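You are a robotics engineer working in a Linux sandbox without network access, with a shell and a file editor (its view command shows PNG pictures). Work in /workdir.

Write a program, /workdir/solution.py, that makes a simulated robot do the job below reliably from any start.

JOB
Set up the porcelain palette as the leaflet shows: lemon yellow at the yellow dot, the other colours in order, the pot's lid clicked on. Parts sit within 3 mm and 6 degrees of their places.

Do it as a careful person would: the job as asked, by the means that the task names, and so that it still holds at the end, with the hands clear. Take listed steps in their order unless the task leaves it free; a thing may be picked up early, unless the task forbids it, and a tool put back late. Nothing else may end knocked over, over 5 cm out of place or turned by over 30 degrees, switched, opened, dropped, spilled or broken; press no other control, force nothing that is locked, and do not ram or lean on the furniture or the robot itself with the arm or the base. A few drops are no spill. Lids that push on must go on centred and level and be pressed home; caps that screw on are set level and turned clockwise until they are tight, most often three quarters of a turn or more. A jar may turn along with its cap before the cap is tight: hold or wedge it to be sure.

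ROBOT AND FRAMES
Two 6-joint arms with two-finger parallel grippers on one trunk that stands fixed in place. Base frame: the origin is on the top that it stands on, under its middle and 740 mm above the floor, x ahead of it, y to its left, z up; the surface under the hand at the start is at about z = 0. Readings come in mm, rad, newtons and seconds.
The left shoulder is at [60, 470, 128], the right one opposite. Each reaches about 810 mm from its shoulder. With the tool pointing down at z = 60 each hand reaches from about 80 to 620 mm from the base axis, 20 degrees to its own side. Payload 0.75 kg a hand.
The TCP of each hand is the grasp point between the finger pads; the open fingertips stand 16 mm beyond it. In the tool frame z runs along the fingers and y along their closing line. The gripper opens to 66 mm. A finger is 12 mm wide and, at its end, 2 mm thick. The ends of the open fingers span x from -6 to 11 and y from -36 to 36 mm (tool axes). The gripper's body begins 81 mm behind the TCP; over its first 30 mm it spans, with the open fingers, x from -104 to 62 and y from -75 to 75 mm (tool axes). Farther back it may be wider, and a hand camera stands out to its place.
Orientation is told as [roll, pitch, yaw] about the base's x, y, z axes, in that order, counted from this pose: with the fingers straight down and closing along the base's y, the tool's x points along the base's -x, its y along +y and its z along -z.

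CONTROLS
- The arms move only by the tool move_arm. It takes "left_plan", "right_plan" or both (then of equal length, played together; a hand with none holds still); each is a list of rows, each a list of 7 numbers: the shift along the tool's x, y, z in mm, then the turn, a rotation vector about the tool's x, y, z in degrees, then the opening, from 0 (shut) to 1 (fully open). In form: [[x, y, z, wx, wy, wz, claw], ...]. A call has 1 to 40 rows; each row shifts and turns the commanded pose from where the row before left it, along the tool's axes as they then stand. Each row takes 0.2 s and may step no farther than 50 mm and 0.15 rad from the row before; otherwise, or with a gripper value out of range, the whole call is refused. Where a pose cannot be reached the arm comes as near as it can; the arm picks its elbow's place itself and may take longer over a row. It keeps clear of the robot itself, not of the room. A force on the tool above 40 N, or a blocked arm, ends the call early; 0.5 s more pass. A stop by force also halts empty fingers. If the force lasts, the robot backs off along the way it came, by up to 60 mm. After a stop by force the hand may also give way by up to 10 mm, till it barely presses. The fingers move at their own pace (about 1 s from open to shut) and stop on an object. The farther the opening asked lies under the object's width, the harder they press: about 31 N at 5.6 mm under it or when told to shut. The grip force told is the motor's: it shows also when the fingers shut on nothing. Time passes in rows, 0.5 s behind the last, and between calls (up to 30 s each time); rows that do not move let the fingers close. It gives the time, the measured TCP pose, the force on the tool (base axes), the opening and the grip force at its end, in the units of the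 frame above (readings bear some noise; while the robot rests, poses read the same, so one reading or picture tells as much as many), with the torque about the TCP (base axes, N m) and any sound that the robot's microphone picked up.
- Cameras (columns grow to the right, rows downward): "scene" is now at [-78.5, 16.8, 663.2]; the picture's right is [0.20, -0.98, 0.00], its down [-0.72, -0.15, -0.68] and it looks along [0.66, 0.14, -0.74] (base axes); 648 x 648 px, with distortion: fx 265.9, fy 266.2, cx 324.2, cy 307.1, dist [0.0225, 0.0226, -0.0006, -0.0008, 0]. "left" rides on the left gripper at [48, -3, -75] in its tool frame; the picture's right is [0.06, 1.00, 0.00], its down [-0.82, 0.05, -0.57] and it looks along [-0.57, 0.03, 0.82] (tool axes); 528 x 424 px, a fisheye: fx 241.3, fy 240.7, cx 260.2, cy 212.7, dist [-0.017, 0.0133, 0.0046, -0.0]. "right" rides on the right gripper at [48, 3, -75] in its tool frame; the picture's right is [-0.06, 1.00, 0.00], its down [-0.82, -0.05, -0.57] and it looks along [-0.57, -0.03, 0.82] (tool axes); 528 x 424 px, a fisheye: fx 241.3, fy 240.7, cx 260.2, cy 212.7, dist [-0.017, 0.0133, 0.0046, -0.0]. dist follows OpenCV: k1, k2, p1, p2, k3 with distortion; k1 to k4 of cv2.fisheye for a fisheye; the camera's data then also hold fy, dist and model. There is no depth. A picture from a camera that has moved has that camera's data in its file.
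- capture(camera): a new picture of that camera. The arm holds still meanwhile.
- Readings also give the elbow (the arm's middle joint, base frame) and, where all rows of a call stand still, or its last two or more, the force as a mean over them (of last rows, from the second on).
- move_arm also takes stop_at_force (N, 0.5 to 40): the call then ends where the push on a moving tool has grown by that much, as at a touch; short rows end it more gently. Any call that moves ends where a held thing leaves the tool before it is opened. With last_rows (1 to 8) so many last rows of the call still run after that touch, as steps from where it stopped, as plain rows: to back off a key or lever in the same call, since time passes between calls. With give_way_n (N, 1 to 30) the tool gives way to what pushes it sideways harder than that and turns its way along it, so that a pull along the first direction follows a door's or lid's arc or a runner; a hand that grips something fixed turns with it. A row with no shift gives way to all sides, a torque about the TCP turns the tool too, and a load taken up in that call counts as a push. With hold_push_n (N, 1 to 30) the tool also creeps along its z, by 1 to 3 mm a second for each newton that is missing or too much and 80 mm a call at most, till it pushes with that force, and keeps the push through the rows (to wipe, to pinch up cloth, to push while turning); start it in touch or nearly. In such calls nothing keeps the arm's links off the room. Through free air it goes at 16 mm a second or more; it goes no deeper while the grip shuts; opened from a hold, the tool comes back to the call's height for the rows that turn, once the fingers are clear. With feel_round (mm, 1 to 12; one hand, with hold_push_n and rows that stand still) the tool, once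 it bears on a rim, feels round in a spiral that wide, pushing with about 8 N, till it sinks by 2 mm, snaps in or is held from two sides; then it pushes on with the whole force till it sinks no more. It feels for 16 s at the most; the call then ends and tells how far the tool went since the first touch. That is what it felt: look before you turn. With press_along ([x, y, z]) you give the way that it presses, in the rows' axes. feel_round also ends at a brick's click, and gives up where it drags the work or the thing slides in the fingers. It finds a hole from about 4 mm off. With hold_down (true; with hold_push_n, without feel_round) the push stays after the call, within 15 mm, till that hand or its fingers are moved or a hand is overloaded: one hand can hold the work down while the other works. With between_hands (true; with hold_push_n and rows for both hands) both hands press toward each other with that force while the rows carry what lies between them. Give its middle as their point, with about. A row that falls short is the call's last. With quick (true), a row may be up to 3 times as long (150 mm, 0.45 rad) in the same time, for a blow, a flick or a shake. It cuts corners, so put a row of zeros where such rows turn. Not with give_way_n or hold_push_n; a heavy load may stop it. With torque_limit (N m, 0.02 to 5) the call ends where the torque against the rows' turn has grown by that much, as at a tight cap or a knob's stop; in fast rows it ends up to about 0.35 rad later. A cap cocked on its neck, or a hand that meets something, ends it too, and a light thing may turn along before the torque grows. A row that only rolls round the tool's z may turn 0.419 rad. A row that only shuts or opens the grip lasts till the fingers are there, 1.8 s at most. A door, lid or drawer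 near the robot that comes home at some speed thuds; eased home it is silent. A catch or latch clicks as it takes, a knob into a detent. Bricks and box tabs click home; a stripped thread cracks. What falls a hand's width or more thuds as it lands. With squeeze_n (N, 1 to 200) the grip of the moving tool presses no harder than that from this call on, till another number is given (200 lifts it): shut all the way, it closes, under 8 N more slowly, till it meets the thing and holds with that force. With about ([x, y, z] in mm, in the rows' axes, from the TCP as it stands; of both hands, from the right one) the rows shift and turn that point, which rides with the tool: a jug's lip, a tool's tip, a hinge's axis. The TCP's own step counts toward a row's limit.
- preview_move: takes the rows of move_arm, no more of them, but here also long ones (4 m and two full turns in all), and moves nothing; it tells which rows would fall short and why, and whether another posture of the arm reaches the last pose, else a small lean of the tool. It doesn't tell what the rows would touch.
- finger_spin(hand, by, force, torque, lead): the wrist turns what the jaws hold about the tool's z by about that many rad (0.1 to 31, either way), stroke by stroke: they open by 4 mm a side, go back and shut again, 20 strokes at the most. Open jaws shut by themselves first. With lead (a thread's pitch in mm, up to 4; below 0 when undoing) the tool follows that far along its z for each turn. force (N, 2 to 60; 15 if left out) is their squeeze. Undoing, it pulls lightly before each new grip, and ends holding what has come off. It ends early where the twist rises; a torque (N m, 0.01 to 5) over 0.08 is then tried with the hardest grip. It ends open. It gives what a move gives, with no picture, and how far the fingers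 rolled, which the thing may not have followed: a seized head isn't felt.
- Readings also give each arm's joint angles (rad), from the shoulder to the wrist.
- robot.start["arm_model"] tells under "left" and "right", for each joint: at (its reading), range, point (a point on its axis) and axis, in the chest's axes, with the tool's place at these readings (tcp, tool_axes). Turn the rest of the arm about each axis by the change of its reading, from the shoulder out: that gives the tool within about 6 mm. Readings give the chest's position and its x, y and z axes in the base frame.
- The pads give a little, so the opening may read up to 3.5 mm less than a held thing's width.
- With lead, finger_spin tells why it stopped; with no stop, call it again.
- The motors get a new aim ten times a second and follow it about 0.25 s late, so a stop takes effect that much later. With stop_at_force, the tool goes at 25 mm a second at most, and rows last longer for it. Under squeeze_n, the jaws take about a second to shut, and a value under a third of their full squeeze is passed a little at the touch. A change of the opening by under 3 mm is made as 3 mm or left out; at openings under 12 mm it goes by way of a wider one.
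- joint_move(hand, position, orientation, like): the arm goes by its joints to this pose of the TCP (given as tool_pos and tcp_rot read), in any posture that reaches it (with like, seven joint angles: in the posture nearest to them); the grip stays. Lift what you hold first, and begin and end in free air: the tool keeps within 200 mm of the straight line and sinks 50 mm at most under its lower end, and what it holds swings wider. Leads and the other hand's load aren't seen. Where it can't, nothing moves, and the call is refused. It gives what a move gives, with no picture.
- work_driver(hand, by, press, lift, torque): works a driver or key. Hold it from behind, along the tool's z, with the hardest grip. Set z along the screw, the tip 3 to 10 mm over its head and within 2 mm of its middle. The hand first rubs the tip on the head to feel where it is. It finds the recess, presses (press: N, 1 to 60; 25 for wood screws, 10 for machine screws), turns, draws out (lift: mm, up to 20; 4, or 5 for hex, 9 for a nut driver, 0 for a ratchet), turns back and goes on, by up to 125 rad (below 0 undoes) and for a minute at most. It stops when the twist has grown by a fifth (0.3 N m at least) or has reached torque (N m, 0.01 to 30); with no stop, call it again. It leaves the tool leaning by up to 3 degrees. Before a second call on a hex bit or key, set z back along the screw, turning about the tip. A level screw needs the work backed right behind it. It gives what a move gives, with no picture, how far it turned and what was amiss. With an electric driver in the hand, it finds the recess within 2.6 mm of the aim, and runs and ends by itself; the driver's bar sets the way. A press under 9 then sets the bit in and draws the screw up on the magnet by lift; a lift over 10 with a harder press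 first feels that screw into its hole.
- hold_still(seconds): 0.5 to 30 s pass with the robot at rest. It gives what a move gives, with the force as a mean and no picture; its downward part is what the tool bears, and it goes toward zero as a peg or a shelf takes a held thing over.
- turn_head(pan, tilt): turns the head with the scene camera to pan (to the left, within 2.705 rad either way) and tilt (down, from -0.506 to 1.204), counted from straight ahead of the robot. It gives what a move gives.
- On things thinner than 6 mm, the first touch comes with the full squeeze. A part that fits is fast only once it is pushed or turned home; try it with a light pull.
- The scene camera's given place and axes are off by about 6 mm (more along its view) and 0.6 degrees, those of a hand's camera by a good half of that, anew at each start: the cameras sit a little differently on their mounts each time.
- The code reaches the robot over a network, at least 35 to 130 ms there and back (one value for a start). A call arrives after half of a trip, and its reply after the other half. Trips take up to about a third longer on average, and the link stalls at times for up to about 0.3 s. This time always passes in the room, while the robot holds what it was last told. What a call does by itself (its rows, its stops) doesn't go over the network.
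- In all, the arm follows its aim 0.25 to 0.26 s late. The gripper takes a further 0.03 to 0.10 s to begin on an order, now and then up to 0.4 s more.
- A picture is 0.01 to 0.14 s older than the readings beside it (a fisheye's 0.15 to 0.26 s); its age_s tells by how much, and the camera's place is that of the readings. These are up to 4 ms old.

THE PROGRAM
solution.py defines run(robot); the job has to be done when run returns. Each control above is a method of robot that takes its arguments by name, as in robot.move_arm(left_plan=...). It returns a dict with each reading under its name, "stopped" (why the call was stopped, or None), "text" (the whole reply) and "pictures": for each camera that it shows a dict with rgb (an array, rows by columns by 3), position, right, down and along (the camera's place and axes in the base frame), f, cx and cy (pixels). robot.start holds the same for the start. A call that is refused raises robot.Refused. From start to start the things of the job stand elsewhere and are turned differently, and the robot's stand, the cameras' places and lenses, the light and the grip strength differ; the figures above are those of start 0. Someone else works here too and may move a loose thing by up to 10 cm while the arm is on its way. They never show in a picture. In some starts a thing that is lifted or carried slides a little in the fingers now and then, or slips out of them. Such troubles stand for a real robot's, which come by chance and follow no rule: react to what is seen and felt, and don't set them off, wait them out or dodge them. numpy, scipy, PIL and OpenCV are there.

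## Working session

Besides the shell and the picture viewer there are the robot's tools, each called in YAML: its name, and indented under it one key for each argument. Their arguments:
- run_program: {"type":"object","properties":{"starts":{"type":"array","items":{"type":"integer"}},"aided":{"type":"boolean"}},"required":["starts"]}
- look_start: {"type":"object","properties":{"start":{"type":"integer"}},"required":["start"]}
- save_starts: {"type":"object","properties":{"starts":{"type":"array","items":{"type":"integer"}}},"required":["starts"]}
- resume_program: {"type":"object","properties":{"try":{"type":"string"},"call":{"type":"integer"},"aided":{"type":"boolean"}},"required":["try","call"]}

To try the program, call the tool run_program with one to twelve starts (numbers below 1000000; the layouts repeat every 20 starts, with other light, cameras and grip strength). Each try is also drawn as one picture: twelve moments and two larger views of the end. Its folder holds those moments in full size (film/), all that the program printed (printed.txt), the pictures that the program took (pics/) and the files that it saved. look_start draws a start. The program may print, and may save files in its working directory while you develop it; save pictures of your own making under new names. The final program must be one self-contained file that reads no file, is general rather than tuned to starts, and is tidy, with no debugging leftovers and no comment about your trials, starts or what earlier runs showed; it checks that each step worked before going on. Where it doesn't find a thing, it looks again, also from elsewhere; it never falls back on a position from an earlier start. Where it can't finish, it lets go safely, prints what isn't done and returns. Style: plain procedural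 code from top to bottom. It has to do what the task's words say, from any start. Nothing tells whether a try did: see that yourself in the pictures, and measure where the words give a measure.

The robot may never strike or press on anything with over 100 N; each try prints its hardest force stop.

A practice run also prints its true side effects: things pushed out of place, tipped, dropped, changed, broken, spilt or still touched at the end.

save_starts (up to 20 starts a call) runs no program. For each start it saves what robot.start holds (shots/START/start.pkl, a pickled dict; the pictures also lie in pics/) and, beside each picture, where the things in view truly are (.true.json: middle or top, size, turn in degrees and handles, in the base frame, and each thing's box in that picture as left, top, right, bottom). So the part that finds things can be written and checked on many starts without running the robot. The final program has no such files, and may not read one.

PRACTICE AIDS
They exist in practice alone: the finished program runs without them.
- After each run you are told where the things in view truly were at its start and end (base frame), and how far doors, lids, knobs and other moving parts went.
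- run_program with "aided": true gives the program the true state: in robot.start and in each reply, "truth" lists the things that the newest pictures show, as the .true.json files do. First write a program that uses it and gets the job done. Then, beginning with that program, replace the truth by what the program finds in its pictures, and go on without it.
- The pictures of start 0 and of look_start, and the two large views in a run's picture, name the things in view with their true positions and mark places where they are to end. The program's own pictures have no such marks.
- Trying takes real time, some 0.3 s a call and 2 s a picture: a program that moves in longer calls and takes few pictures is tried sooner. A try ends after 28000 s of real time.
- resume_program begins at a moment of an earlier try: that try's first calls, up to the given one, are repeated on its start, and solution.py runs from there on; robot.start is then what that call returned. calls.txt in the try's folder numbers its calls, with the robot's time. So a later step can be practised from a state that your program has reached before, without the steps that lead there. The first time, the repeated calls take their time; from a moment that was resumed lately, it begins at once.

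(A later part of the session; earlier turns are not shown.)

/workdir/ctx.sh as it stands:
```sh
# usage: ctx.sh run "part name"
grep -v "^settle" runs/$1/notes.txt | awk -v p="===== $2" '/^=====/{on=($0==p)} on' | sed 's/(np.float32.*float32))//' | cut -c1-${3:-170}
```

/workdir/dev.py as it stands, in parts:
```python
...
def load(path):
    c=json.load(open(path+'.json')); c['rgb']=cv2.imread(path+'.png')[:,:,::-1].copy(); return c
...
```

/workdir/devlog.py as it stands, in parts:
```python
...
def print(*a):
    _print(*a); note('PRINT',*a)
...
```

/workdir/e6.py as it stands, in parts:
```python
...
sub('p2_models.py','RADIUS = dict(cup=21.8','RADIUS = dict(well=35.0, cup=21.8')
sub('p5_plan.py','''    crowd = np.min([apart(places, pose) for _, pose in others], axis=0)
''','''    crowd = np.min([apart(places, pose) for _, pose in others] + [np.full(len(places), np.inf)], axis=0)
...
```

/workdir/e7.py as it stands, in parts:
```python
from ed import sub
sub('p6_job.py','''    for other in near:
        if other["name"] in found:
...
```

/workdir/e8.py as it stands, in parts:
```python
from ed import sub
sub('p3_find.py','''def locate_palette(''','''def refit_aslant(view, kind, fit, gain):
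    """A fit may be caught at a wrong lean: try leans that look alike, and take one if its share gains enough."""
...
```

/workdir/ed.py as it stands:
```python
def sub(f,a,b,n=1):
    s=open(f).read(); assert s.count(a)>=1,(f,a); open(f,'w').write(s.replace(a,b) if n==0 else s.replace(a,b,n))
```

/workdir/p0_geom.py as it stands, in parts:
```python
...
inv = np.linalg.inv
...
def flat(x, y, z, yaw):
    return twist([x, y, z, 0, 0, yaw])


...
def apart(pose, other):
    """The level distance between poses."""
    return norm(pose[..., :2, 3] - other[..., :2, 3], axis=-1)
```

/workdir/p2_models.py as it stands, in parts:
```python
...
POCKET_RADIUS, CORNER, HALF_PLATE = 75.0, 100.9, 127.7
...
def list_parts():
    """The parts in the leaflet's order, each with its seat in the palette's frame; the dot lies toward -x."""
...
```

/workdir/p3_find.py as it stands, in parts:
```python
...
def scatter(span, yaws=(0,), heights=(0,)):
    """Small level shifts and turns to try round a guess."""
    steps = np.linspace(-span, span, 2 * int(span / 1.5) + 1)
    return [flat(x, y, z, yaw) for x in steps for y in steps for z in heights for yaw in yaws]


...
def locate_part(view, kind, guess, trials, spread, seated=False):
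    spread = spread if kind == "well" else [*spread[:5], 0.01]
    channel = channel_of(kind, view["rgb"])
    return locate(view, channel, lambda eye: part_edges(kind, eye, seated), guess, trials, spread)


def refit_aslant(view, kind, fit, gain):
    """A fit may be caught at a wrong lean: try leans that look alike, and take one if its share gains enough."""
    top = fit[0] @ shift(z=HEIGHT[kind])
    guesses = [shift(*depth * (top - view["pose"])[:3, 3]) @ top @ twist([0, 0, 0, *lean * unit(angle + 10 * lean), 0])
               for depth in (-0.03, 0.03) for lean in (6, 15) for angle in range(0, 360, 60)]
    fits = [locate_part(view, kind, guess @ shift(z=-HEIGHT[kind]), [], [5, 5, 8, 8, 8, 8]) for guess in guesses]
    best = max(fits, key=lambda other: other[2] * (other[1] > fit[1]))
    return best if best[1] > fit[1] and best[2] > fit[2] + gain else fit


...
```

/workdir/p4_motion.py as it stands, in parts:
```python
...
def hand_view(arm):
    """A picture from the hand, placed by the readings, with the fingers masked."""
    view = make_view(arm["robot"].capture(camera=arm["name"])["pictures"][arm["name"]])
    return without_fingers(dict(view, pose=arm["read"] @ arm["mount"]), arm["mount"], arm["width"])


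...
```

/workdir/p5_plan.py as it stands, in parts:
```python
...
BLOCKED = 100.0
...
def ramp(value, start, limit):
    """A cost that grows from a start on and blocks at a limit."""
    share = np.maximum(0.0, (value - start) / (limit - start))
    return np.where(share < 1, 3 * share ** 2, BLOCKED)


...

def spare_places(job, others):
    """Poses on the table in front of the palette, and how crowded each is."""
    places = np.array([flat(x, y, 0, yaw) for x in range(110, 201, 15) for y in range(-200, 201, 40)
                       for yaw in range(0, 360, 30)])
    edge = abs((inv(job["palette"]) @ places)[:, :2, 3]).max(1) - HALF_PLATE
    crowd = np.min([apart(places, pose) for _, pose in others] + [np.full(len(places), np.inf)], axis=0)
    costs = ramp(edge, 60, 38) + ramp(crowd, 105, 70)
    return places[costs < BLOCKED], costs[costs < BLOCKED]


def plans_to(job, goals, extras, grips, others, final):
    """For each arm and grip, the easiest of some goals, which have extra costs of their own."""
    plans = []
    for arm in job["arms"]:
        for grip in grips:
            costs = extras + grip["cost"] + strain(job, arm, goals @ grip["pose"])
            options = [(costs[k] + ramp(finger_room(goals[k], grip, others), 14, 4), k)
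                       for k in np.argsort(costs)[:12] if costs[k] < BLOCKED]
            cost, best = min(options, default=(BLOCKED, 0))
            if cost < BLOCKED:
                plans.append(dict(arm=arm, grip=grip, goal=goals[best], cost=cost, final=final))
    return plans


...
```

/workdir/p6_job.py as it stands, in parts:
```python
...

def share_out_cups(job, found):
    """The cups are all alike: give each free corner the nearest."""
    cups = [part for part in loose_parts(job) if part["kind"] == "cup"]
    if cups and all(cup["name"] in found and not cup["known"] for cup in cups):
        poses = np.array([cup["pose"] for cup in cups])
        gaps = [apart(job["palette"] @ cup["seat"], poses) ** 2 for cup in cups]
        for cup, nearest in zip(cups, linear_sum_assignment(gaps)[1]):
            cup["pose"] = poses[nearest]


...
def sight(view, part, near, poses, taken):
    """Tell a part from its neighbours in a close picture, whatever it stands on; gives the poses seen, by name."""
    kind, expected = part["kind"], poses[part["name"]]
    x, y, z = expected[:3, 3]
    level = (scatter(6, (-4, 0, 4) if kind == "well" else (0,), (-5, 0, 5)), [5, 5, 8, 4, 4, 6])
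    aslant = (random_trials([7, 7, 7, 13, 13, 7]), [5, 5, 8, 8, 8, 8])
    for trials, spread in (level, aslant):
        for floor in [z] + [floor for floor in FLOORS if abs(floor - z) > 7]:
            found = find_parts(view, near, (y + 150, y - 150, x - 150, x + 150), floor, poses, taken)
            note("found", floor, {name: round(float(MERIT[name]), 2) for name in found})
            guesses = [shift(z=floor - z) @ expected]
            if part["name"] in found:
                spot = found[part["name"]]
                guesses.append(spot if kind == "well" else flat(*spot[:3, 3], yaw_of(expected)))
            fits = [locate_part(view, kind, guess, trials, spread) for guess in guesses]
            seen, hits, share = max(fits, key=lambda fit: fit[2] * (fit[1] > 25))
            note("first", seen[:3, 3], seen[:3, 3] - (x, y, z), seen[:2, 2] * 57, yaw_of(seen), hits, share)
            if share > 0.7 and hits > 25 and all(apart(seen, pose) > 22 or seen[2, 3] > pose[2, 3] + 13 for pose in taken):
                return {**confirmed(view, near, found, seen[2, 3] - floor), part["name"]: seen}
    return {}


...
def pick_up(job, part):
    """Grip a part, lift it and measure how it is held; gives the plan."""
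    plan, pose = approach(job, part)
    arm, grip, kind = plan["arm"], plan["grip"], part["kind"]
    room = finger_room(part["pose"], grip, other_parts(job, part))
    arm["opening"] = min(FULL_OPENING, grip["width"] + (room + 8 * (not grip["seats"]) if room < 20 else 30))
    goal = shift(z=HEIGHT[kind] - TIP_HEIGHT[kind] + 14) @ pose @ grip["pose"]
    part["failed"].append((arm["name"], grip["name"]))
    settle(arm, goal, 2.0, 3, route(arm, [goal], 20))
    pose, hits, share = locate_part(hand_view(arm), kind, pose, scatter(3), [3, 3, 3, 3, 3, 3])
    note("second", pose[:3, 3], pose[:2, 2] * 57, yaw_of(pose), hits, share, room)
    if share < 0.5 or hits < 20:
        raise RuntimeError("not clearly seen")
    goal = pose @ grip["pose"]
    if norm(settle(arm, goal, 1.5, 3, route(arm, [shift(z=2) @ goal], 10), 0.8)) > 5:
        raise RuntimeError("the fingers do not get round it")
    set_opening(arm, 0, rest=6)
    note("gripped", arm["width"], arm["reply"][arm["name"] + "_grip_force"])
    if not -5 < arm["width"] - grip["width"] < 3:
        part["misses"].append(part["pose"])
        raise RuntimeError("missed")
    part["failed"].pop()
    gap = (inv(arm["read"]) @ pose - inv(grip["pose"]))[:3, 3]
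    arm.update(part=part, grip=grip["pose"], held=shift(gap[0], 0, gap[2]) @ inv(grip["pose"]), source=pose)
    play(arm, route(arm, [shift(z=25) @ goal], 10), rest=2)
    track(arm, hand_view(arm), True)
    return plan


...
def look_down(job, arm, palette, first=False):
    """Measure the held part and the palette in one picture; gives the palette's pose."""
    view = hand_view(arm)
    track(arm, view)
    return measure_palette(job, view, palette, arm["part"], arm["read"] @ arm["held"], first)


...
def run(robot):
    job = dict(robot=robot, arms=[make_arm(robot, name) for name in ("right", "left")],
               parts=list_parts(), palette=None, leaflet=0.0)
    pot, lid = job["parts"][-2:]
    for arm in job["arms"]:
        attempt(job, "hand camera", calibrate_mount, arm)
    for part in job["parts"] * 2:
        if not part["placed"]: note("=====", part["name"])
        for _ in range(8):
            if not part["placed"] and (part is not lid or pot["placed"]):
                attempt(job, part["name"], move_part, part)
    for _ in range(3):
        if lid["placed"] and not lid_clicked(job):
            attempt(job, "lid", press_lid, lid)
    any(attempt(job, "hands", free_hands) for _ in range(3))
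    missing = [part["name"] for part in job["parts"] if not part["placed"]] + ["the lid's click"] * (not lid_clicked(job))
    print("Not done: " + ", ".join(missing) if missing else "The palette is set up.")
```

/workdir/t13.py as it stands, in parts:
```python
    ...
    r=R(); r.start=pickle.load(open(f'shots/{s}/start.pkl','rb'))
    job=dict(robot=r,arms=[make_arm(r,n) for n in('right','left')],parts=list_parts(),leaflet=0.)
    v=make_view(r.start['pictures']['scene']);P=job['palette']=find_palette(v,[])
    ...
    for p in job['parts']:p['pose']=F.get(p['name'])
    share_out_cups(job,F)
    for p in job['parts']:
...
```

```bash
cd /workdir && cat > e9.py <<'E'
from ed import sub
sub('p3_find.py','''def refit_aslant(view, kind, fit, gain):
    """A fit may be caught at a wrong lean: try leans that look alike, and take one if its share gains enough."""
''','''def refit_aslant(view, kind, fit):
    """A middling fit may be caught at a wrong lean: try leans that look alike, and take one that is clearly better."""
    if not 0.3 < fit[2] < 0.94:
        return fit
''')
sub('p3_find.py','fit[2] + gain else','fit[2] + 0.055 else')
sub('p6_job.py','''            seen, hits, share = max(fits, key=lambda fit: fit[2] * (fit[1] > 25))
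''','''            seen, hits, share = refit_aslant(view, kind, max(fits, key=lambda fit: fit[2] * (fit[1] > 25)))
''')
sub('p6_job.py','if share > 0.7 and hits > 25 and all(','if share > 0.76 and hits > 25 and all(')
sub('p6_job.py','''    pose, hits, share = locate_part(hand_view(arm), kind, pose, scatter(3), [3, 3, 3, 3, 3, 3])
''','''    view = hand_view(arm)
    pose, hits, share = refit_aslant(view, kind, locate_part(view, kind, pose, scatter(3), [3] * 6))
''')
sub('p6_job.py','if share < 0.5 or hits < 20:','if share < 0.6 or hits < 20:')
sub('p6_job.py','''        share_out_cups(job, found)
''','''        share_out_cups(job, found)
        job["trays"] = job["trays"] or list(found.values())
''')
sub('p6_job.py','palette=None, leaflet=0.0)','palette=None, trays=[], leaflet=0.0)')
s=open('p5_plan.py').read()
i=s.index('def spare_places');j=s.index('def plans_to')
s=s[:i]+'''def spare_places(job, others):
    """Poses on the table in front of the palette, and how near each is to it, to the trays' rims or to other parts."""
    places = np.array([flat(x, y, 0, yaw) for x in range(110, 201, 15) for y in range(-200, 201, 40)
                       for yaw in range(0, 360, 30)])
    nearness = [ramp(abs((inv(job["palette"]) @ places)[:, :2, 3]).max(1) - HALF_PLATE, 60, 38)]
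    nearness += [ramp(abs((places - pose)[:, :2, 3]).max(1), 108, 84) for pose in job["trays"]]
    nearness += [ramp(apart(places, pose), 105, 70) for _, pose in others]
    costs = np.max(nearness, axis=0)
    return places[costs < BLOCKED], costs[costs < BLOCKED]


'''+s[j:]
open('p5_plan.py','w').write(s)
sub('t13.py','parts=list_parts(),leaflet=0.)','parts=list_parts(),leaflet=0.,trays=[])')
sub('t13.py','    share_out_cups(job,F)','    share_out_cups(job,F);job["trays"]=list(F.values())')
E
python e9.py; export OMP_NUM_THREADS=1 OPENBLAS_NUM_THREADS=1; python t13.py $(seq 0 9) > o1.txt & python t13.py $(seq 10 19) > o2.txt; wait; cat o1.txt o2.txt; python - <<'E'
import pickle
S=pickle.load(open('/workdir/n0.pkl','rb'))+pickle.load(open('/workdir/n1.pkl','rb'))
print([(o['run'],o['id'],o['what'],o['name'],round(o['new'][2],2)) for o in S if o['new'][2]<.76])
E
```

```text
0 [328.52  68.23] 18 | ochre r4.0@140,0>l1.0 | orange l4.8@110,200>l1.0 | scarle r4.0@140,0>l1.0 | violet l5.4 | ultram r5.3@140,0>l1.8 | turquo l3.1 | sap gr l5.9@140,-80>r1.6 t 9.0
1 [ 332.03 -117.41] 18 | orange l4.0 | rose r3.0 | turquo l4.2@155,0>r1.4 | sap gr l4.2@155,0>r1.0 | slate  l4.0@140,0>r1.0 | pot l3.2@140,0>r0.2 t 8.0
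2 [357.47  -9.2 ] 18 | orange l3.1 | scarle r4.3@170,0>l1.3 | violet r6.3@170,0>l3.3 | turquo l4.2@170,40>r1.2 | sap gr l4.0@170,40>r1.0 t 9.5
3 [333.68  78.44] 18 | ochre r4.0@140,0>l1.0 | orange l4.7@110,160>l1.0 | scarle r4.0@140,0>l1.0 | violet r5.0@155,0>l1.8 | ultram r4.9@155,0>l1.7 | sap gr l6.0@155,0>r1.9 t 8.4
4 [ 332.03 -126.2 ] 18 | orange l4.1@140,-40>r1.0 | turquo l4.6@140,-80>r1.1 | sap gr l4.6@140,-80>r1.0 | slate  l4.1@140,-40>r1.0 | pot l3.5@140,0>r0.0 t 8.4
5 [348.96 -18.54] 18 | scarle r4.4@155,0>l1.4 | violet r4.8 | turquo l4.1@155,0>r1.0 | sap gr l4.1@155,0>r1.0 t 8.2
6 [354.44  82.2 ] 18 | ochre r4.0@170,0>l1.0 | orange l4.6@110,160>l1.0 | scarle r4.0@140,0>l1.0 | violet r4.8@170,0>l1.8 | ultram r4.9@170,0>l1.9 | turquo l3.0 | sap gr l6.1@155,0>r2.2 | lamp b r3.0 t 9.5
7 [349.07  84.73] 18 | ochre r4.0@140,0>l1.0 | orange l4.5@125,200>l1.0 | scarle r4.0@140,0>l1.0 | violet r4.9@155,0>l1.8 | ultram r5.0@155,0>l1.9 | sap gr l6.0@155,0>r2.1 | lamp b r3.0 t 9.5
8 [351.13  68.9 ] 18 | ochre r4.0@140,0>l1.0 | orange l4.5@110,160>l1.0 | scarle r4.0@140,0>l1.0 | violet r5.1@155,0>l2.0 | ultram r5.4@155,0>l2.3 | turquo l3.8 | sap gr l5.8@155,0>r1.9 t 9.4
9 [338.6   63.63] 18 | ochre r4.0@140,0>l1.0 | scarle r4.0@140,0>l1.0 | violet r5.3@155,0>l2.0 | ultram r5.4 | turquo l3.7 | sap gr l4.6 t 8.3
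10 [337.91  94.22] 18 | ochre r4.0@140,0>l1.0 | scarle r4.0@140,0>l1.0 | violet l5.1 | ultram r5.0@155,0>l1.5 | lamp b r3.2 t 8.8
11 [326.91  32.34] 18 | ochre r3.5 | orange l4.8@110,160>l1.0 | scarle r4.1@140,40>l1.0 | violet r5.6@140,40>l2.3 | turquo l4.9@140,80>r1.9 | sap gr l4.4@140,80>r1.2 t 8.3
12 [337.47 -25.17] 18 | ochre r3.7 | scarle r4.4@140,0>l1.4 | violet r3.9 | turquo l4.2@155,40>r1.0 | sap gr l4.2@155,40>r1.0 t 8.9
13 [334.78  -0.14] 18 | scarle r4.0@140,0>l1.0 | violet r6.0@140,-80>l2.8 | turquo l4.4@155,40>r1.1 | sap gr l4.4@155,40>r1.1 t 8.6
14 [338.79  76.98] 18 | ochre r4.0@140,0>l1.0 | orange l4.5@125,160>l1.0 | scarle r4.0@140,0>l1.0 | violet r5.0@155,0>l1.9 | ultram r4.9@155,0>l1.8 | sap gr l5.5@155,0>r1.9 t 9.0
15 [347.99  74.77] 18 | ochre r4.0@140,0>l1.0 | orange l4.8@110,200>l1.0 | scarle r4.0@140,0>l1.0 | violet r4.9@155,0>l1.9 | ultram r5.1@155,0>l2.0 | turquo l3.1 | sap gr l5.9@155,0>r2.0 t 9.0
16 [303.25  85.91] 18 | ochre r4.4@125,0>l1.0 | orange l4.5@110,160>l1.0 | scarle r4.4@125,0>l1.0 | violet l5.5 | ultram r4.7@125,0>l1.3 | sap gr l3.2 t 7.4
17 [ 299.87 -141.99] 18 | orange l4.4 | turquo l5.6@110,80>r1.9 | sap gr l5.6@110,80>r3.0 | burnt  r3.4 | slate  l5.3@110,40>r1.3 | pot l4.1 t 6.1
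18 [329.93  79.16] 18 | ochre r4.0@140,0>l1.0 | orange l3.9 | scarle r4.0@140,0>l1.0 | violet l5.4 | ultram r4.8@140,0>l1.7 | sap gr l5.7@110,120>l2.1 t 8.1
19 [339.08  45.78] 18 | ochre r3.7 | orange l3.6 | scarle r4.0@140,0>l1.0 | violet r5.4@140,0>l2.2 | ultram r4.0 | turquo l4.7 | sap gr l4.4@155,40>r1.2 t 8.7
[('026_start8', 71, 'second', 'violet', 0.11), ('028_start15', 277, 'second', 'lamp black', 0.74), ('028_start15', 290, 'second', 'cup 1', 0.76), ('028_start17', 93, 'second', 'orange', 0.11), ('028_start17', 118, 'second', 'scarlet', 0.73), ('028_start17', 278, 'first', 'cup 2', 0.7), ('028_start18', 21, 'second', 'ochre', 0.71), ('029_start18', 40, 'second', 'scarlet', 0.7), ('026_start6', 31, 'second', 'orange', 0.14), ('026_start7', 112, 'second', 'sap green', 0.76), ('027_start12', 4, 'second', 'lemon yellow', 0.13), ('028_start17', 279, 'second', 'cup 2', 0.57), ('028_start18', 38, 'second', 'orange', 0.7), ('029_start18', 17, 'second', 'ochre', 0.74)]
```

```bash
cd /workdir && ls && wc -l p*.py && cat build.sh && cat sm.sh cx.sh
```

```text
build.sh
cal.py
ctx.sh
cx.sh
dev.py
devdrop.py
devlog.py
e1.py
e2.py
e3.py
e4.py
e5.py
e6.py
e7.py
e8.py
e9.py
ed.py
exp.py
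exp2.py
fingers.pkl
mkpal.py
mkset.py
mont.py
n0.pkl
n1.pkl
o0.pkl
o1.pkl
o1.txt
o2.txt
old1
p0_geom.py
p1_vis.py
p2_models.py
p3_find.py
p4_motion.py
p5_plan.py
p6_job.py
pal.pkl
palref.pkl
pics
plot.py
runs
seated.pkl
set.pkl
set2.pkl
sheet.py
shots
sm.sh
solution.py
start0
t1.py
t10.py
t11.py
t12.py
t13.py
t14.py
t15.py
t16.py
t17.py
t18.py
t19.py
t2.py
t20.py
t21.py
t22.py
t23.py
t24.py
t25.py
t26.py
t27.py
t28.py
t29.py
t3.py
t30.py
t31.py
t32.py
t33.py
t34.py
t35.py
t36.py
t37.py
t38.py
t39.py
t4.py
t40.py
t41.py
t42.py
t43.py
t44.py
t45.py
t46.py
t47.py
t48.py
t49.py
t5.py
t50.py
t51.py
t52.py
t53.py
t54.py
t55.py
t56.py
t57.py
t6.py
t7.py
t8.py
t9.py
tail.py
v
   67 p0_geom.py
  144 p1_vis.py
  165 p2_models.py
  166 p3_find.py
  225 p4_motion.py
  124 p5_plan.py
  436 p6_job.py
   13 plot.py
 1340 total
cat p[0-9]_*.py "$@" > solution.py
for d in runs/$1*; do echo "== $d"; awk '/^=====/{if(n>1)printf "%s:%d ",p,n; p=$2$3;n=0} /^seated\?/{n++} END{if(n>1)printf "%s:%d",p,n; print ""}' $d/notes.txt
grep -c "heard: snap" $d/notes.txt; grep "^TEXT" $d/notes.txt | grep -v "heard: snap" | cut -c1-170 | head -5;  grep RESULT $d/notes.txt | awk '$NF<0.9 || $(NF-1)<0.65'; grep "^RESULT" $d/notes.txt | tail -1; grep "^bear" $d/notes.txt | tail -1; done
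sh ctx.sh "$1" "$2" 200 | grep -E "^(survey|found|plan|first|second|gripped|held|seated|RESULT|PRINT|height|off|#view${3})" | awk '/^#view/{v=$2;next}{print v": "$0}'
```

```bash
cd /workdir && cat p0_geom.py p1_vis.py p2_models.py
```

```text
import cv2
import numpy as np
from scipy.optimize import linear_sum_assignment
from scipy.spatial.transform import Rotation

inv = np.linalg.inv
norm = np.linalg.norm
DOWN = np.diag([-1.0, 1.0, -1.0, 1.0])


def frame(rotation, position):
    pose = np.eye(4)
    pose[:3, :3], pose[:3, 3] = rotation, position
    return pose


def shift(x=0.0, y=0.0, z=0.0):
    return frame(np.eye(3), (x, y, z))


def twist(step):
    """Pose from a shift (mm) and a rotation vector (degrees)."""
    return frame(cv2.Rodrigues(np.radians(np.array(step[3:], float)))[0], step[:3])


def untwist(pose):
    return np.r_[pose[:3, 3], Rotation.from_matrix(pose[:3, :3]).as_rotvec(degrees=True)]


def flat(x, y, z, yaw):
    return twist([x, y, z, 0, 0, yaw])


def yaw_of(pose):
    return np.degrees(np.arctan2(pose[..., 1, 0] - pose[..., 0, 1], pose[..., 0, 0] + pose[..., 1, 1]))


def upright(pose):
    return flat(*pose[:3, 3], yaw_of(pose))


def tilt_of(pose):
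    return np.degrees(np.arccos(np.clip(pose[2, 2], -1, 1)))


def wrap(angle, period=360.0):
    return (angle + period / 2) % period - period / 2


def unit(angle):
    return np.array([np.cos(np.radians(angle)), np.sin(np.radians(angle))])


def carry(pose, points):
    return points @ pose[:3, :3].T + pose[:3, 3]


def carry_all(poses, points):
    """The points as each of a stack of poses carries them."""
    return points @ np.swapaxes(poses[..., :3, :3], -1, -2) + poses[..., None, :3, 3]


def apart(pose, other):
    """The level distance between poses."""
    return norm(pose[..., :2, 3] - other[..., :2, 3], axis=-1)


# ---------------------------------------------------------------- pictures and edge fitting

def camera_pose(picture):
    axes = np.array([picture["right"], picture["down"], picture["along"]], float).T
    return frame(Rotation.from_matrix(axes).as_matrix(), picture["position"])


def make_view(picture):
    """A picture with its lens, its nominal pose and the channels that edges are sought in."""
    rgb = cv2.GaussianBlur(np.asarray(picture["rgb"], np.float32), (0, 0), 0.7)
    rows, columns = np.indices(rgb.shape[:2])
    free = (columns > 3) & (columns < rgb.shape[1] - 4) & (rows > 3) & (rows < rgb.shape[0] - 4)
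    if picture["model"] == "fisheye":
        free &= np.hypot(columns - picture["cx"], rows - picture["cy"]) < 1.05 * picture["f"]
    view = {key: picture[key] for key in ("f", "fy", "cx", "cy", "dist", "model")}
    return dict(view, rgb=rgb, free=free, white=np.percentile(rgb[free], 96, axis=0), pose=camera_pose(picture))


def project(view, points):
    """Pixels of points that are given in the camera's frame."""
    x, y, z = points[..., 0], points[..., 1], points[..., 2]
    k = view["dist"]
    if view["model"] == "fisheye":
        radius = np.hypot(x, y) + 1e-9
        angle = np.arctan2(radius, z)
        square = angle * angle
        scale = angle * (1 + square * (k[0] + square * (k[1] + square * (k[2] + square * k[3])))) / radius
        u, v = x * scale, y * scale
    else:
        x, y = x / np.maximum(z, 1e-3), y / np.maximum(z, 1e-3)
        square = x * x + y * y
        scale = 1 + square * (k[0] + square * (k[1] + square * k[4]))
        u = x * scale + 2 * k[2] * x * y + k[3] * (square + 2 * x * x)
        v = y * scale + 2 * k[3] * x * y + k[2] * (square + 2 * y * y)
    return np.stack([view["f"] * u + view["cx"], view["fy"] * v + view["cy"]], -1)


def pixels_at(image, pixels):
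    """Bilinear samples of an image at an (n, m, 2) array of pixels."""
    pixels = np.clip(pixels, -1e4, 1e4).astype(np.float32)
    return cv2.remap(image, pixels, None, cv2.INTER_LINEAR, borderMode=cv2.BORDER_REPLICATE)


def is_free(view, pixels):
    free = view["free"]
    columns = np.clip(np.rint(pixels[..., 0]), 0, free.shape[1] - 1).astype(int)
    rows = np.clip(np.rint(pixels[..., 1]), 0, free.shape[0] - 1).astype(int)
    return free[rows, columns]


def line_edge(start, end, count, trim=0.0):
    """Edge samples (point, tangent, 0); seen from above, the channel is higher to the right of the tangent."""
    start, end = np.array(start, float), np.array(end, float)
    length = norm(end - start)
    tangent = (end - start) / length
    points = start + np.linspace(trim, length - trim, count)[:, None] * tangent
    return np.c_[points, np.tile(tangent, (count, 1)), np.zeros(count)]


def ring_edge(centre, radius, z, count, outward):
    """Edge samples on a level circle; outward is +1 where the channel is higher outside."""
    cos, sin = unit((np.arange(count) + 0.5) * 360 / count)
    return np.c_[centre[0] + radius * cos, centre[1] + radius * sin, np.full(count, float(z)),
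                 -sin * outward, cos * outward, np.zeros((count, 2))]


def either_way(edges):
    """Mark edge samples as an outline, against which the background may be higher or lower."""
    return np.c_[edges[:, :6], np.ones(len(edges))]


def facing(edges, eye):
    """Which level edges have the eye on their higher side."""
    return (eye[0] - edges[:, 0]) * edges[:, 4] - (eye[1] - edges[:, 1]) * edges[:, 3] > 0


def edge_pixels(view, pose, edges):
    """Pixels of edge samples and the unit normals toward their higher side."""
    pixels = project(view, carry(pose, edges[:, :3]))
    tangent = project(view, carry(pose, edges[:, :3] + 0.1 * edges[:, 3:6])) - pixels
    tangent /= norm(tangent, axis=1)[:, None] + 1e-12
    return pixels, np.c_[-tangent[:, 1], tangent[:, 0]]


def seek_edges(channel, pixels, normals, either, reach):
    """Offset along each normal to the best edge within reach, and its sense: 1 rising, -1 falling, 0 none."""
    steps = np.arange(-reach - 1, reach + 1.01, 0.5)
    line = pixels[:, None] + normals[:, None] * steps[None, :, None]
    across = np.c_[-normals[:, 1], normals[:, 0]][:, None]
    profile = sum(pixels_at(channel, line + across * side) for side in (-1.5, 0, 1.5)) / 3
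    rise = profile[:, 2:] - profile[:, :-2]
    slope = np.where(either[:, None], abs(rise), rise)
    before, peak, after, steps = slope[:, :-2], slope[:, 1:-1], slope[:, 2:], steps[2:-2]
    merit = peak * (peak >= before) * (peak >= after) * (peak > 2) / (1 + (steps / reach) ** 2)
    at = np.arange(len(pixels)), merit.argmax(1)
    bend = np.minimum(before[at] - 2 * peak[at] + after[at], -1e-6)
    offsets = steps[at[1]] + np.clip(0.25 * (before[at] - after[at]) / bend, -0.5, 0.5)
    return offsets, np.sign(rise[:, 1:-1][at]) * (merit[at] > 0)


def fit_edges(view, channel, model, pose, spread, reaches):
    """Refine a model's pose in the camera's frame; spread (mm, degrees) says how far the guess may be off.

    Gives the pose, the number of samples that lie on an edge and the number of samples in view.
    """
    guess, swell = pose, 0.0
    stiffness = 1 / np.r_[spread, 0.3] ** 2
    nudges = [twist(0.01 * row) for row in np.eye(6)]
    for reach in reaches:
        edges = model(inv(pose)[:3, 3])
        pixels, normals = edge_pixels(view, pose, edges)
        shown = is_free(view, pixels)
        if shown.sum() < 8:
            return guess, 0, 1
        edges, pixels, normals = edges[shown], pixels[shown], normals[shown]
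        offsets, sense = seek_edges(channel, pixels, normals, edges[:, 6], reach)
        target = pixels + normals * offsets[:, None]
        slopes = [((project(view, carry(pose @ nudge, edges[:, :3])) - pixels) * normals).sum(1) / 0.01
                  for nudge in nudges]
        jacobian = np.c_[np.array(slopes).T, sense]
        for scale in (reach / 2, reach / 4, reach / 5):
            miss = ((target - project(view, carry(pose, edges[:, :3]))) * normals).sum(1) - swell * sense
            weight = abs(sense) / (1 + (miss / scale) ** 2) / max(1.0, reach / 3) ** 2
            pull = jacobian.T @ (weight * miss) - stiffness * np.r_[untwist(inv(guess) @ pose), swell]
            step = np.linalg.solve(jacobian.T @ (jacobian * weight[:, None]) + np.diag(stiffness), pull)
            pose, swell = pose @ twist(step[:6]), swell + step[6]
    return pose, int(abs(sense) @ (abs(miss) < 0.9)), len(edges)


def best_guesses(view, channel, edges, poses, blur, count):
    """The poses at which a model's edges best agree with the blurred picture."""
    soft = cv2.GaussianBlur(channel, (0, 0), blur)
    slope = np.dstack([cv2.Sobel(soft, -1, 1, 0), cv2.Sobel(soft, -1, 0, 1)])
    size = norm(slope, axis=2, keepdims=True)
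    slope *= view["free"][..., None] / (size + np.percentile(size, 75) + 1e-3)
    poses = np.array(poses)
    ends = [project(view, carry_all(poses, points)) for points in (edges[:, :3], edges[:, :3] + 0.1 * edges[:, 3:6])]
    tangent = ends[1] - ends[0]
    tangent /= norm(tangent, axis=2, keepdims=True) + 1e-12
    seen = pixels_at(slope.astype(np.float32), ends[0])
    merit = seen[..., 1] * tangent[..., 0] - seen[..., 0] * tangent[..., 1]
    return list(poses[np.argsort(-np.where(edges[:, 6], abs(merit), merit).sum(1))[:count]])


# ---------------------------------------------------------------- shapes

FLOOR, RIB_TOP, TRAY = 8.0, 13.2, 4.0
POCKET_RADIUS, CORNER, HALF_PLATE = 75.0, 100.9, 127.7
SLOPE = np.tan(np.radians(15))
HEIGHT = dict(well=20.0, cup=20.0, pot=42.2, lid=11.5)
RADIUS = dict(well=35.0, cup=21.8, pot=25.0, lid=28.0)
PAINTS = {"lemon yellow": (1.06, 1.0, 0.22), "ochre": (0.85, 0.64, 0.23), "orange": (1.02, 0.5, 0.16),
          "scarlet": (0.87, 0.14, 0.17), "rose": (1.02, 0.59, 0.77), "violet": (0.56, 0.27, 0.8),
          "ultramarine": (0.2, 0.32, 0.87), "turquoise": (0.18, 0.84, 0.91), "sap green": (0.29, 0.61, 0.21),
          "burnt sienna": (0.57, 0.29, 0.21), "slate grey": (0.62, 0.66, 0.74), "lamp black": (0.19, 0.18, 0.2)}


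def list_parts():
    """The parts in the leaflet's order, each with its seat in the palette's frame; the dot lies toward -x."""
    parts = [dict(name=name, kind="well", colour=colour,
                  seat=flat(*POCKET_RADIUS * unit(180 - 30 * k), FLOOR, 90 - 30 * k))
             for k, (name, colour) in enumerate(PAINTS.items())]
    parts += [dict(name=f"cup {k + 1}", kind="cup", colour=(0.78, 0.77, 0.78),
                   seat=flat(*CORNER * 2 ** 0.5 * unit(45 + 90 * k), FLOOR, 0)) for k in range(4)]
    parts.append(dict(name="pot", kind="pot", colour=(0.27, 0.43, 0.6), seat=shift(z=FLOOR)))
    parts.append(dict(name="lid", kind="lid", colour=(0.42, 0.65, 0.87), seat=shift(z=FLOOR + 35.7)))
    return [dict(part, pose=None, known=False, placed=False, misses=[], failed=[]) for part in parts]


def well_corners(inset=0.0):
    """Outline of a paint well, anticlockwise; its wide end lies toward +y."""
    end = 25.0 - inset
    middle = 18.1 - inset / np.cos(np.radians(15))
    narrow, wide = middle - end * SLOPE, middle + end * SLOPE
    return np.array([(narrow, -end), (wide, end), (-wide, end), (-narrow, -end)])


def outline(kind, z):
    corners = well_corners() if kind == "well" else RADIUS[kind] * unit(np.arange(0, 360, 22.5)).T
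    return np.c_[corners, np.full(len(corners), z)]


def outside(kind, points):
    """How far points, in a part's frame, lie outside its outline as seen from above."""
    x, y = points[..., 0], points[..., 1]
    if kind == "well":
        return np.maximum(abs(y) - 25.0, (abs(x) - 18.1 - y * SLOPE) * np.cos(np.radians(15)))
    return np.hypot(x, y) - RADIUS[kind]


def loop_edge(corners, z, outward, spacing, trim):
    """Edge samples round an anticlockwise polygon."""
    sides = []
    for start, end in zip(corners, np.roll(corners, -1, 0)):
        start, end = (start, end)[::outward]
        sides.append(line_edge([*start, z], [*end, z], int((norm(end - start) - 2 * trim) / spacing) + 1, trim))
    return np.vstack(sides)


def rib_outline():
    """Both sides of all the palette's blue ribs, at their top."""
    edges = []
    for apothem, outward in ((46.3, -1), (49.6, 1), (100.4, -1), (103.6, 1)):
        corners = unit(15 + 30 * np.arange(12)).T * apothem / np.cos(np.radians(15))
        edges.append(loop_edge(corners, RIB_TOP, outward, 4.5, 5))
    for angle in range(15, 360, 30):
        spoke = np.vstack([line_edge([56, -1.6, RIB_TOP], [98, -1.6, RIB_TOP], 9),
                           line_edge([98, 1.6, RIB_TOP], [56, 1.6, RIB_TOP], 9)])
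        edges.append(move_edges(flat(0, 0, 0, angle), spoke))
    edges += [ring_edge((0, 0), 25.4, RIB_TOP, 32, -1), ring_edge((0, 0), 28.6, RIB_TOP, 32, 1)]
    for x in (-CORNER, CORNER):
        for y in (-CORNER, CORNER):
            edges += [ring_edge((x, y), 22.4, RIB_TOP, 28, -1), ring_edge((x, y), 25.4, RIB_TOP, 28, 1)]
    return np.vstack(edges)


def move_edges(pose, edges):
    return np.c_[carry(pose, edges[:, :3]), edges[:, 3:6] @ pose[:3, :3].T, edges[:, 6]]


RIBS = rib_outline()
PLATE = loop_edge(HALF_PLATE * np.array([(1, -1), (1, 1), (-1, 1), (-1, -1)]), FLOOR, -1, 8, 25)
WELL_RIM = loop_edge(well_corners(0.1), 20, -1, 3.5, 3)
WELL_INSIDE = loop_edge(well_corners(2.1), 20, 1, 3.5, 3)
WELL_PAINT = loop_edge(well_corners(2.1), 16.7, 1, 3.5, 3)


def part_edges(kind, eye, seated):
    """The edges of a part that show from an eye in its frame; a seat hides its foot."""
    if kind == "well":
        return np.vstack([WELL_RIM, WELL_INSIDE, WELL_PAINT[~facing(WELL_PAINT, eye)]])
    radius, height = RADIUS[kind], HEIGHT[kind]
    top = ring_edge((0, 0), radius, height, 48, -1)
    near = ~facing(top, eye)
    edges = [top[~near], ring_edge((0, 0), radius - 0.6, 0, 48, -1)[near & (kind == "lid" or not seated)]]
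    if norm(eye[:2]) > radius + 10:
        for side in (-1, 1):
            x, y = radius * unit(np.degrees(np.arctan2(eye[1], eye[0]) + side * np.arccos(radius / norm(eye[:2]))))
            edges.append(line_edge(*[(x, y, height), (x, y, 3)][::side], int(height / 5), 2))
    inside = ring_edge((0, 0), radius - (2.2 if kind == "cup" else 2.5), height, 48, 1)
    if kind == "cup":
        return np.vstack([either_way(np.vstack(edges)), inside])
    return np.vstack(edges + [inside[near & (kind == "pot")]])


def palette_edges(placed, eye):
    """The edges of the palette and of the wells in it that show well from an eye in its frame."""
    ribs = RIBS.copy()
    ribs[facing(ribs, eye), 2] = FLOOR
    paints = []
    for part in placed:
        ribs = ribs[outside(part["kind"], carry(inv(part["seat"]), ribs[:, :3])) > 2.2]
        if part["kind"] == "well":
            near = facing(WELL_INSIDE, carry(inv(part["seat"]), eye))
            paints.append(move_edges(part["seat"], np.vstack([WELL_INSIDE[near], WELL_PAINT[~near]])))
    edges = np.vstack([ribs, PLATE[facing(PLATE, eye)], *paints])
    rays = (eye - edges[:, :3]) / np.maximum(eye[2] - edges[:, 2:3], 1.0)
    shown = norm(rays[:, :2], axis=1) < 2.0
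    for part in placed:
        for z in np.arange(part["seat"][2, 3] + HEIGHT[part["kind"]], RIB_TOP, -7.0):
            rise = z - edges[:, 2:3]
            crossing = carry(inv(part["seat"]), edges[:, :3] + rays * rise)
            shown &= (outside(part["kind"], crossing) > 1.5) | (rise[:, 0] < 4)
    return edges[shown]


def channel_of(kind, rgb):
    """The mix of colours in which a kind of part stands out."""
    return 1.5 * (rgb[..., 2] - rgb[..., 0]) if kind in ("pot", "lid") else rgb.min(-1)


def finger_outline(opening, side):
    """One finger's silhouette in the tool's frame, from its knuckle over its tip and back along its pad."""
    points = np.array([(21, 90, -25), (18.9, 10.6, -25), (8.1, 1, 16.3), (8.1, 0, 16.3), (-1.7, 0, 16.3),
                       (-14, 0, -57), (-19, 0, -90), (21, 90, -90)])
    return (points + (0, opening / 2 + 0.7, 0)) * (1, side, 1)


def finger_edges(opening):
    edges = []
    for side in (-1, 1):
        points = finger_outline(opening, side)
        for first, count, trim in ((1, 14, 4), (3, 4, 2.5), (4, 16, 5)):
            edges.append(line_edge(*points[first:first + 2][::side], count, trim))
    return np.vstack(edges)


def without(view, polygon, margin):
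    """A view in which a polygon of pixels and a margin round it are no longer free."""
    polygon = np.rint(np.clip(polygon, -2000, 2000)).astype(np.int32)
    cover = np.zeros(view["free"].shape, np.uint8)
    cv2.fillPoly(cover, [polygon], 1)
    cv2.polylines(cover, [polygon], True, 1, 2 * margin + 1)
    return dict(view, free=view["free"] & (cover == 0))


def without_fingers(view, mount, opening):
    for side in (-1, 1):
        corners = carry(inv(mount), finger_outline(opening, side))
        dense = np.linspace(corners, np.roll(corners, -1, 0), 8, endpoint=False, axis=1).reshape(-1, 3)
        view = without(view, project(view, dense), 4)
    return view


def without_part(view, kind, pose):
    corners = np.vstack([outline(kind, 0), outline(kind, HEIGHT[kind])])
    return without(view, cv2.convexHull(np.float32(project(view, carry(inv(view["pose"]) @ pose, corners)))), 6)
```

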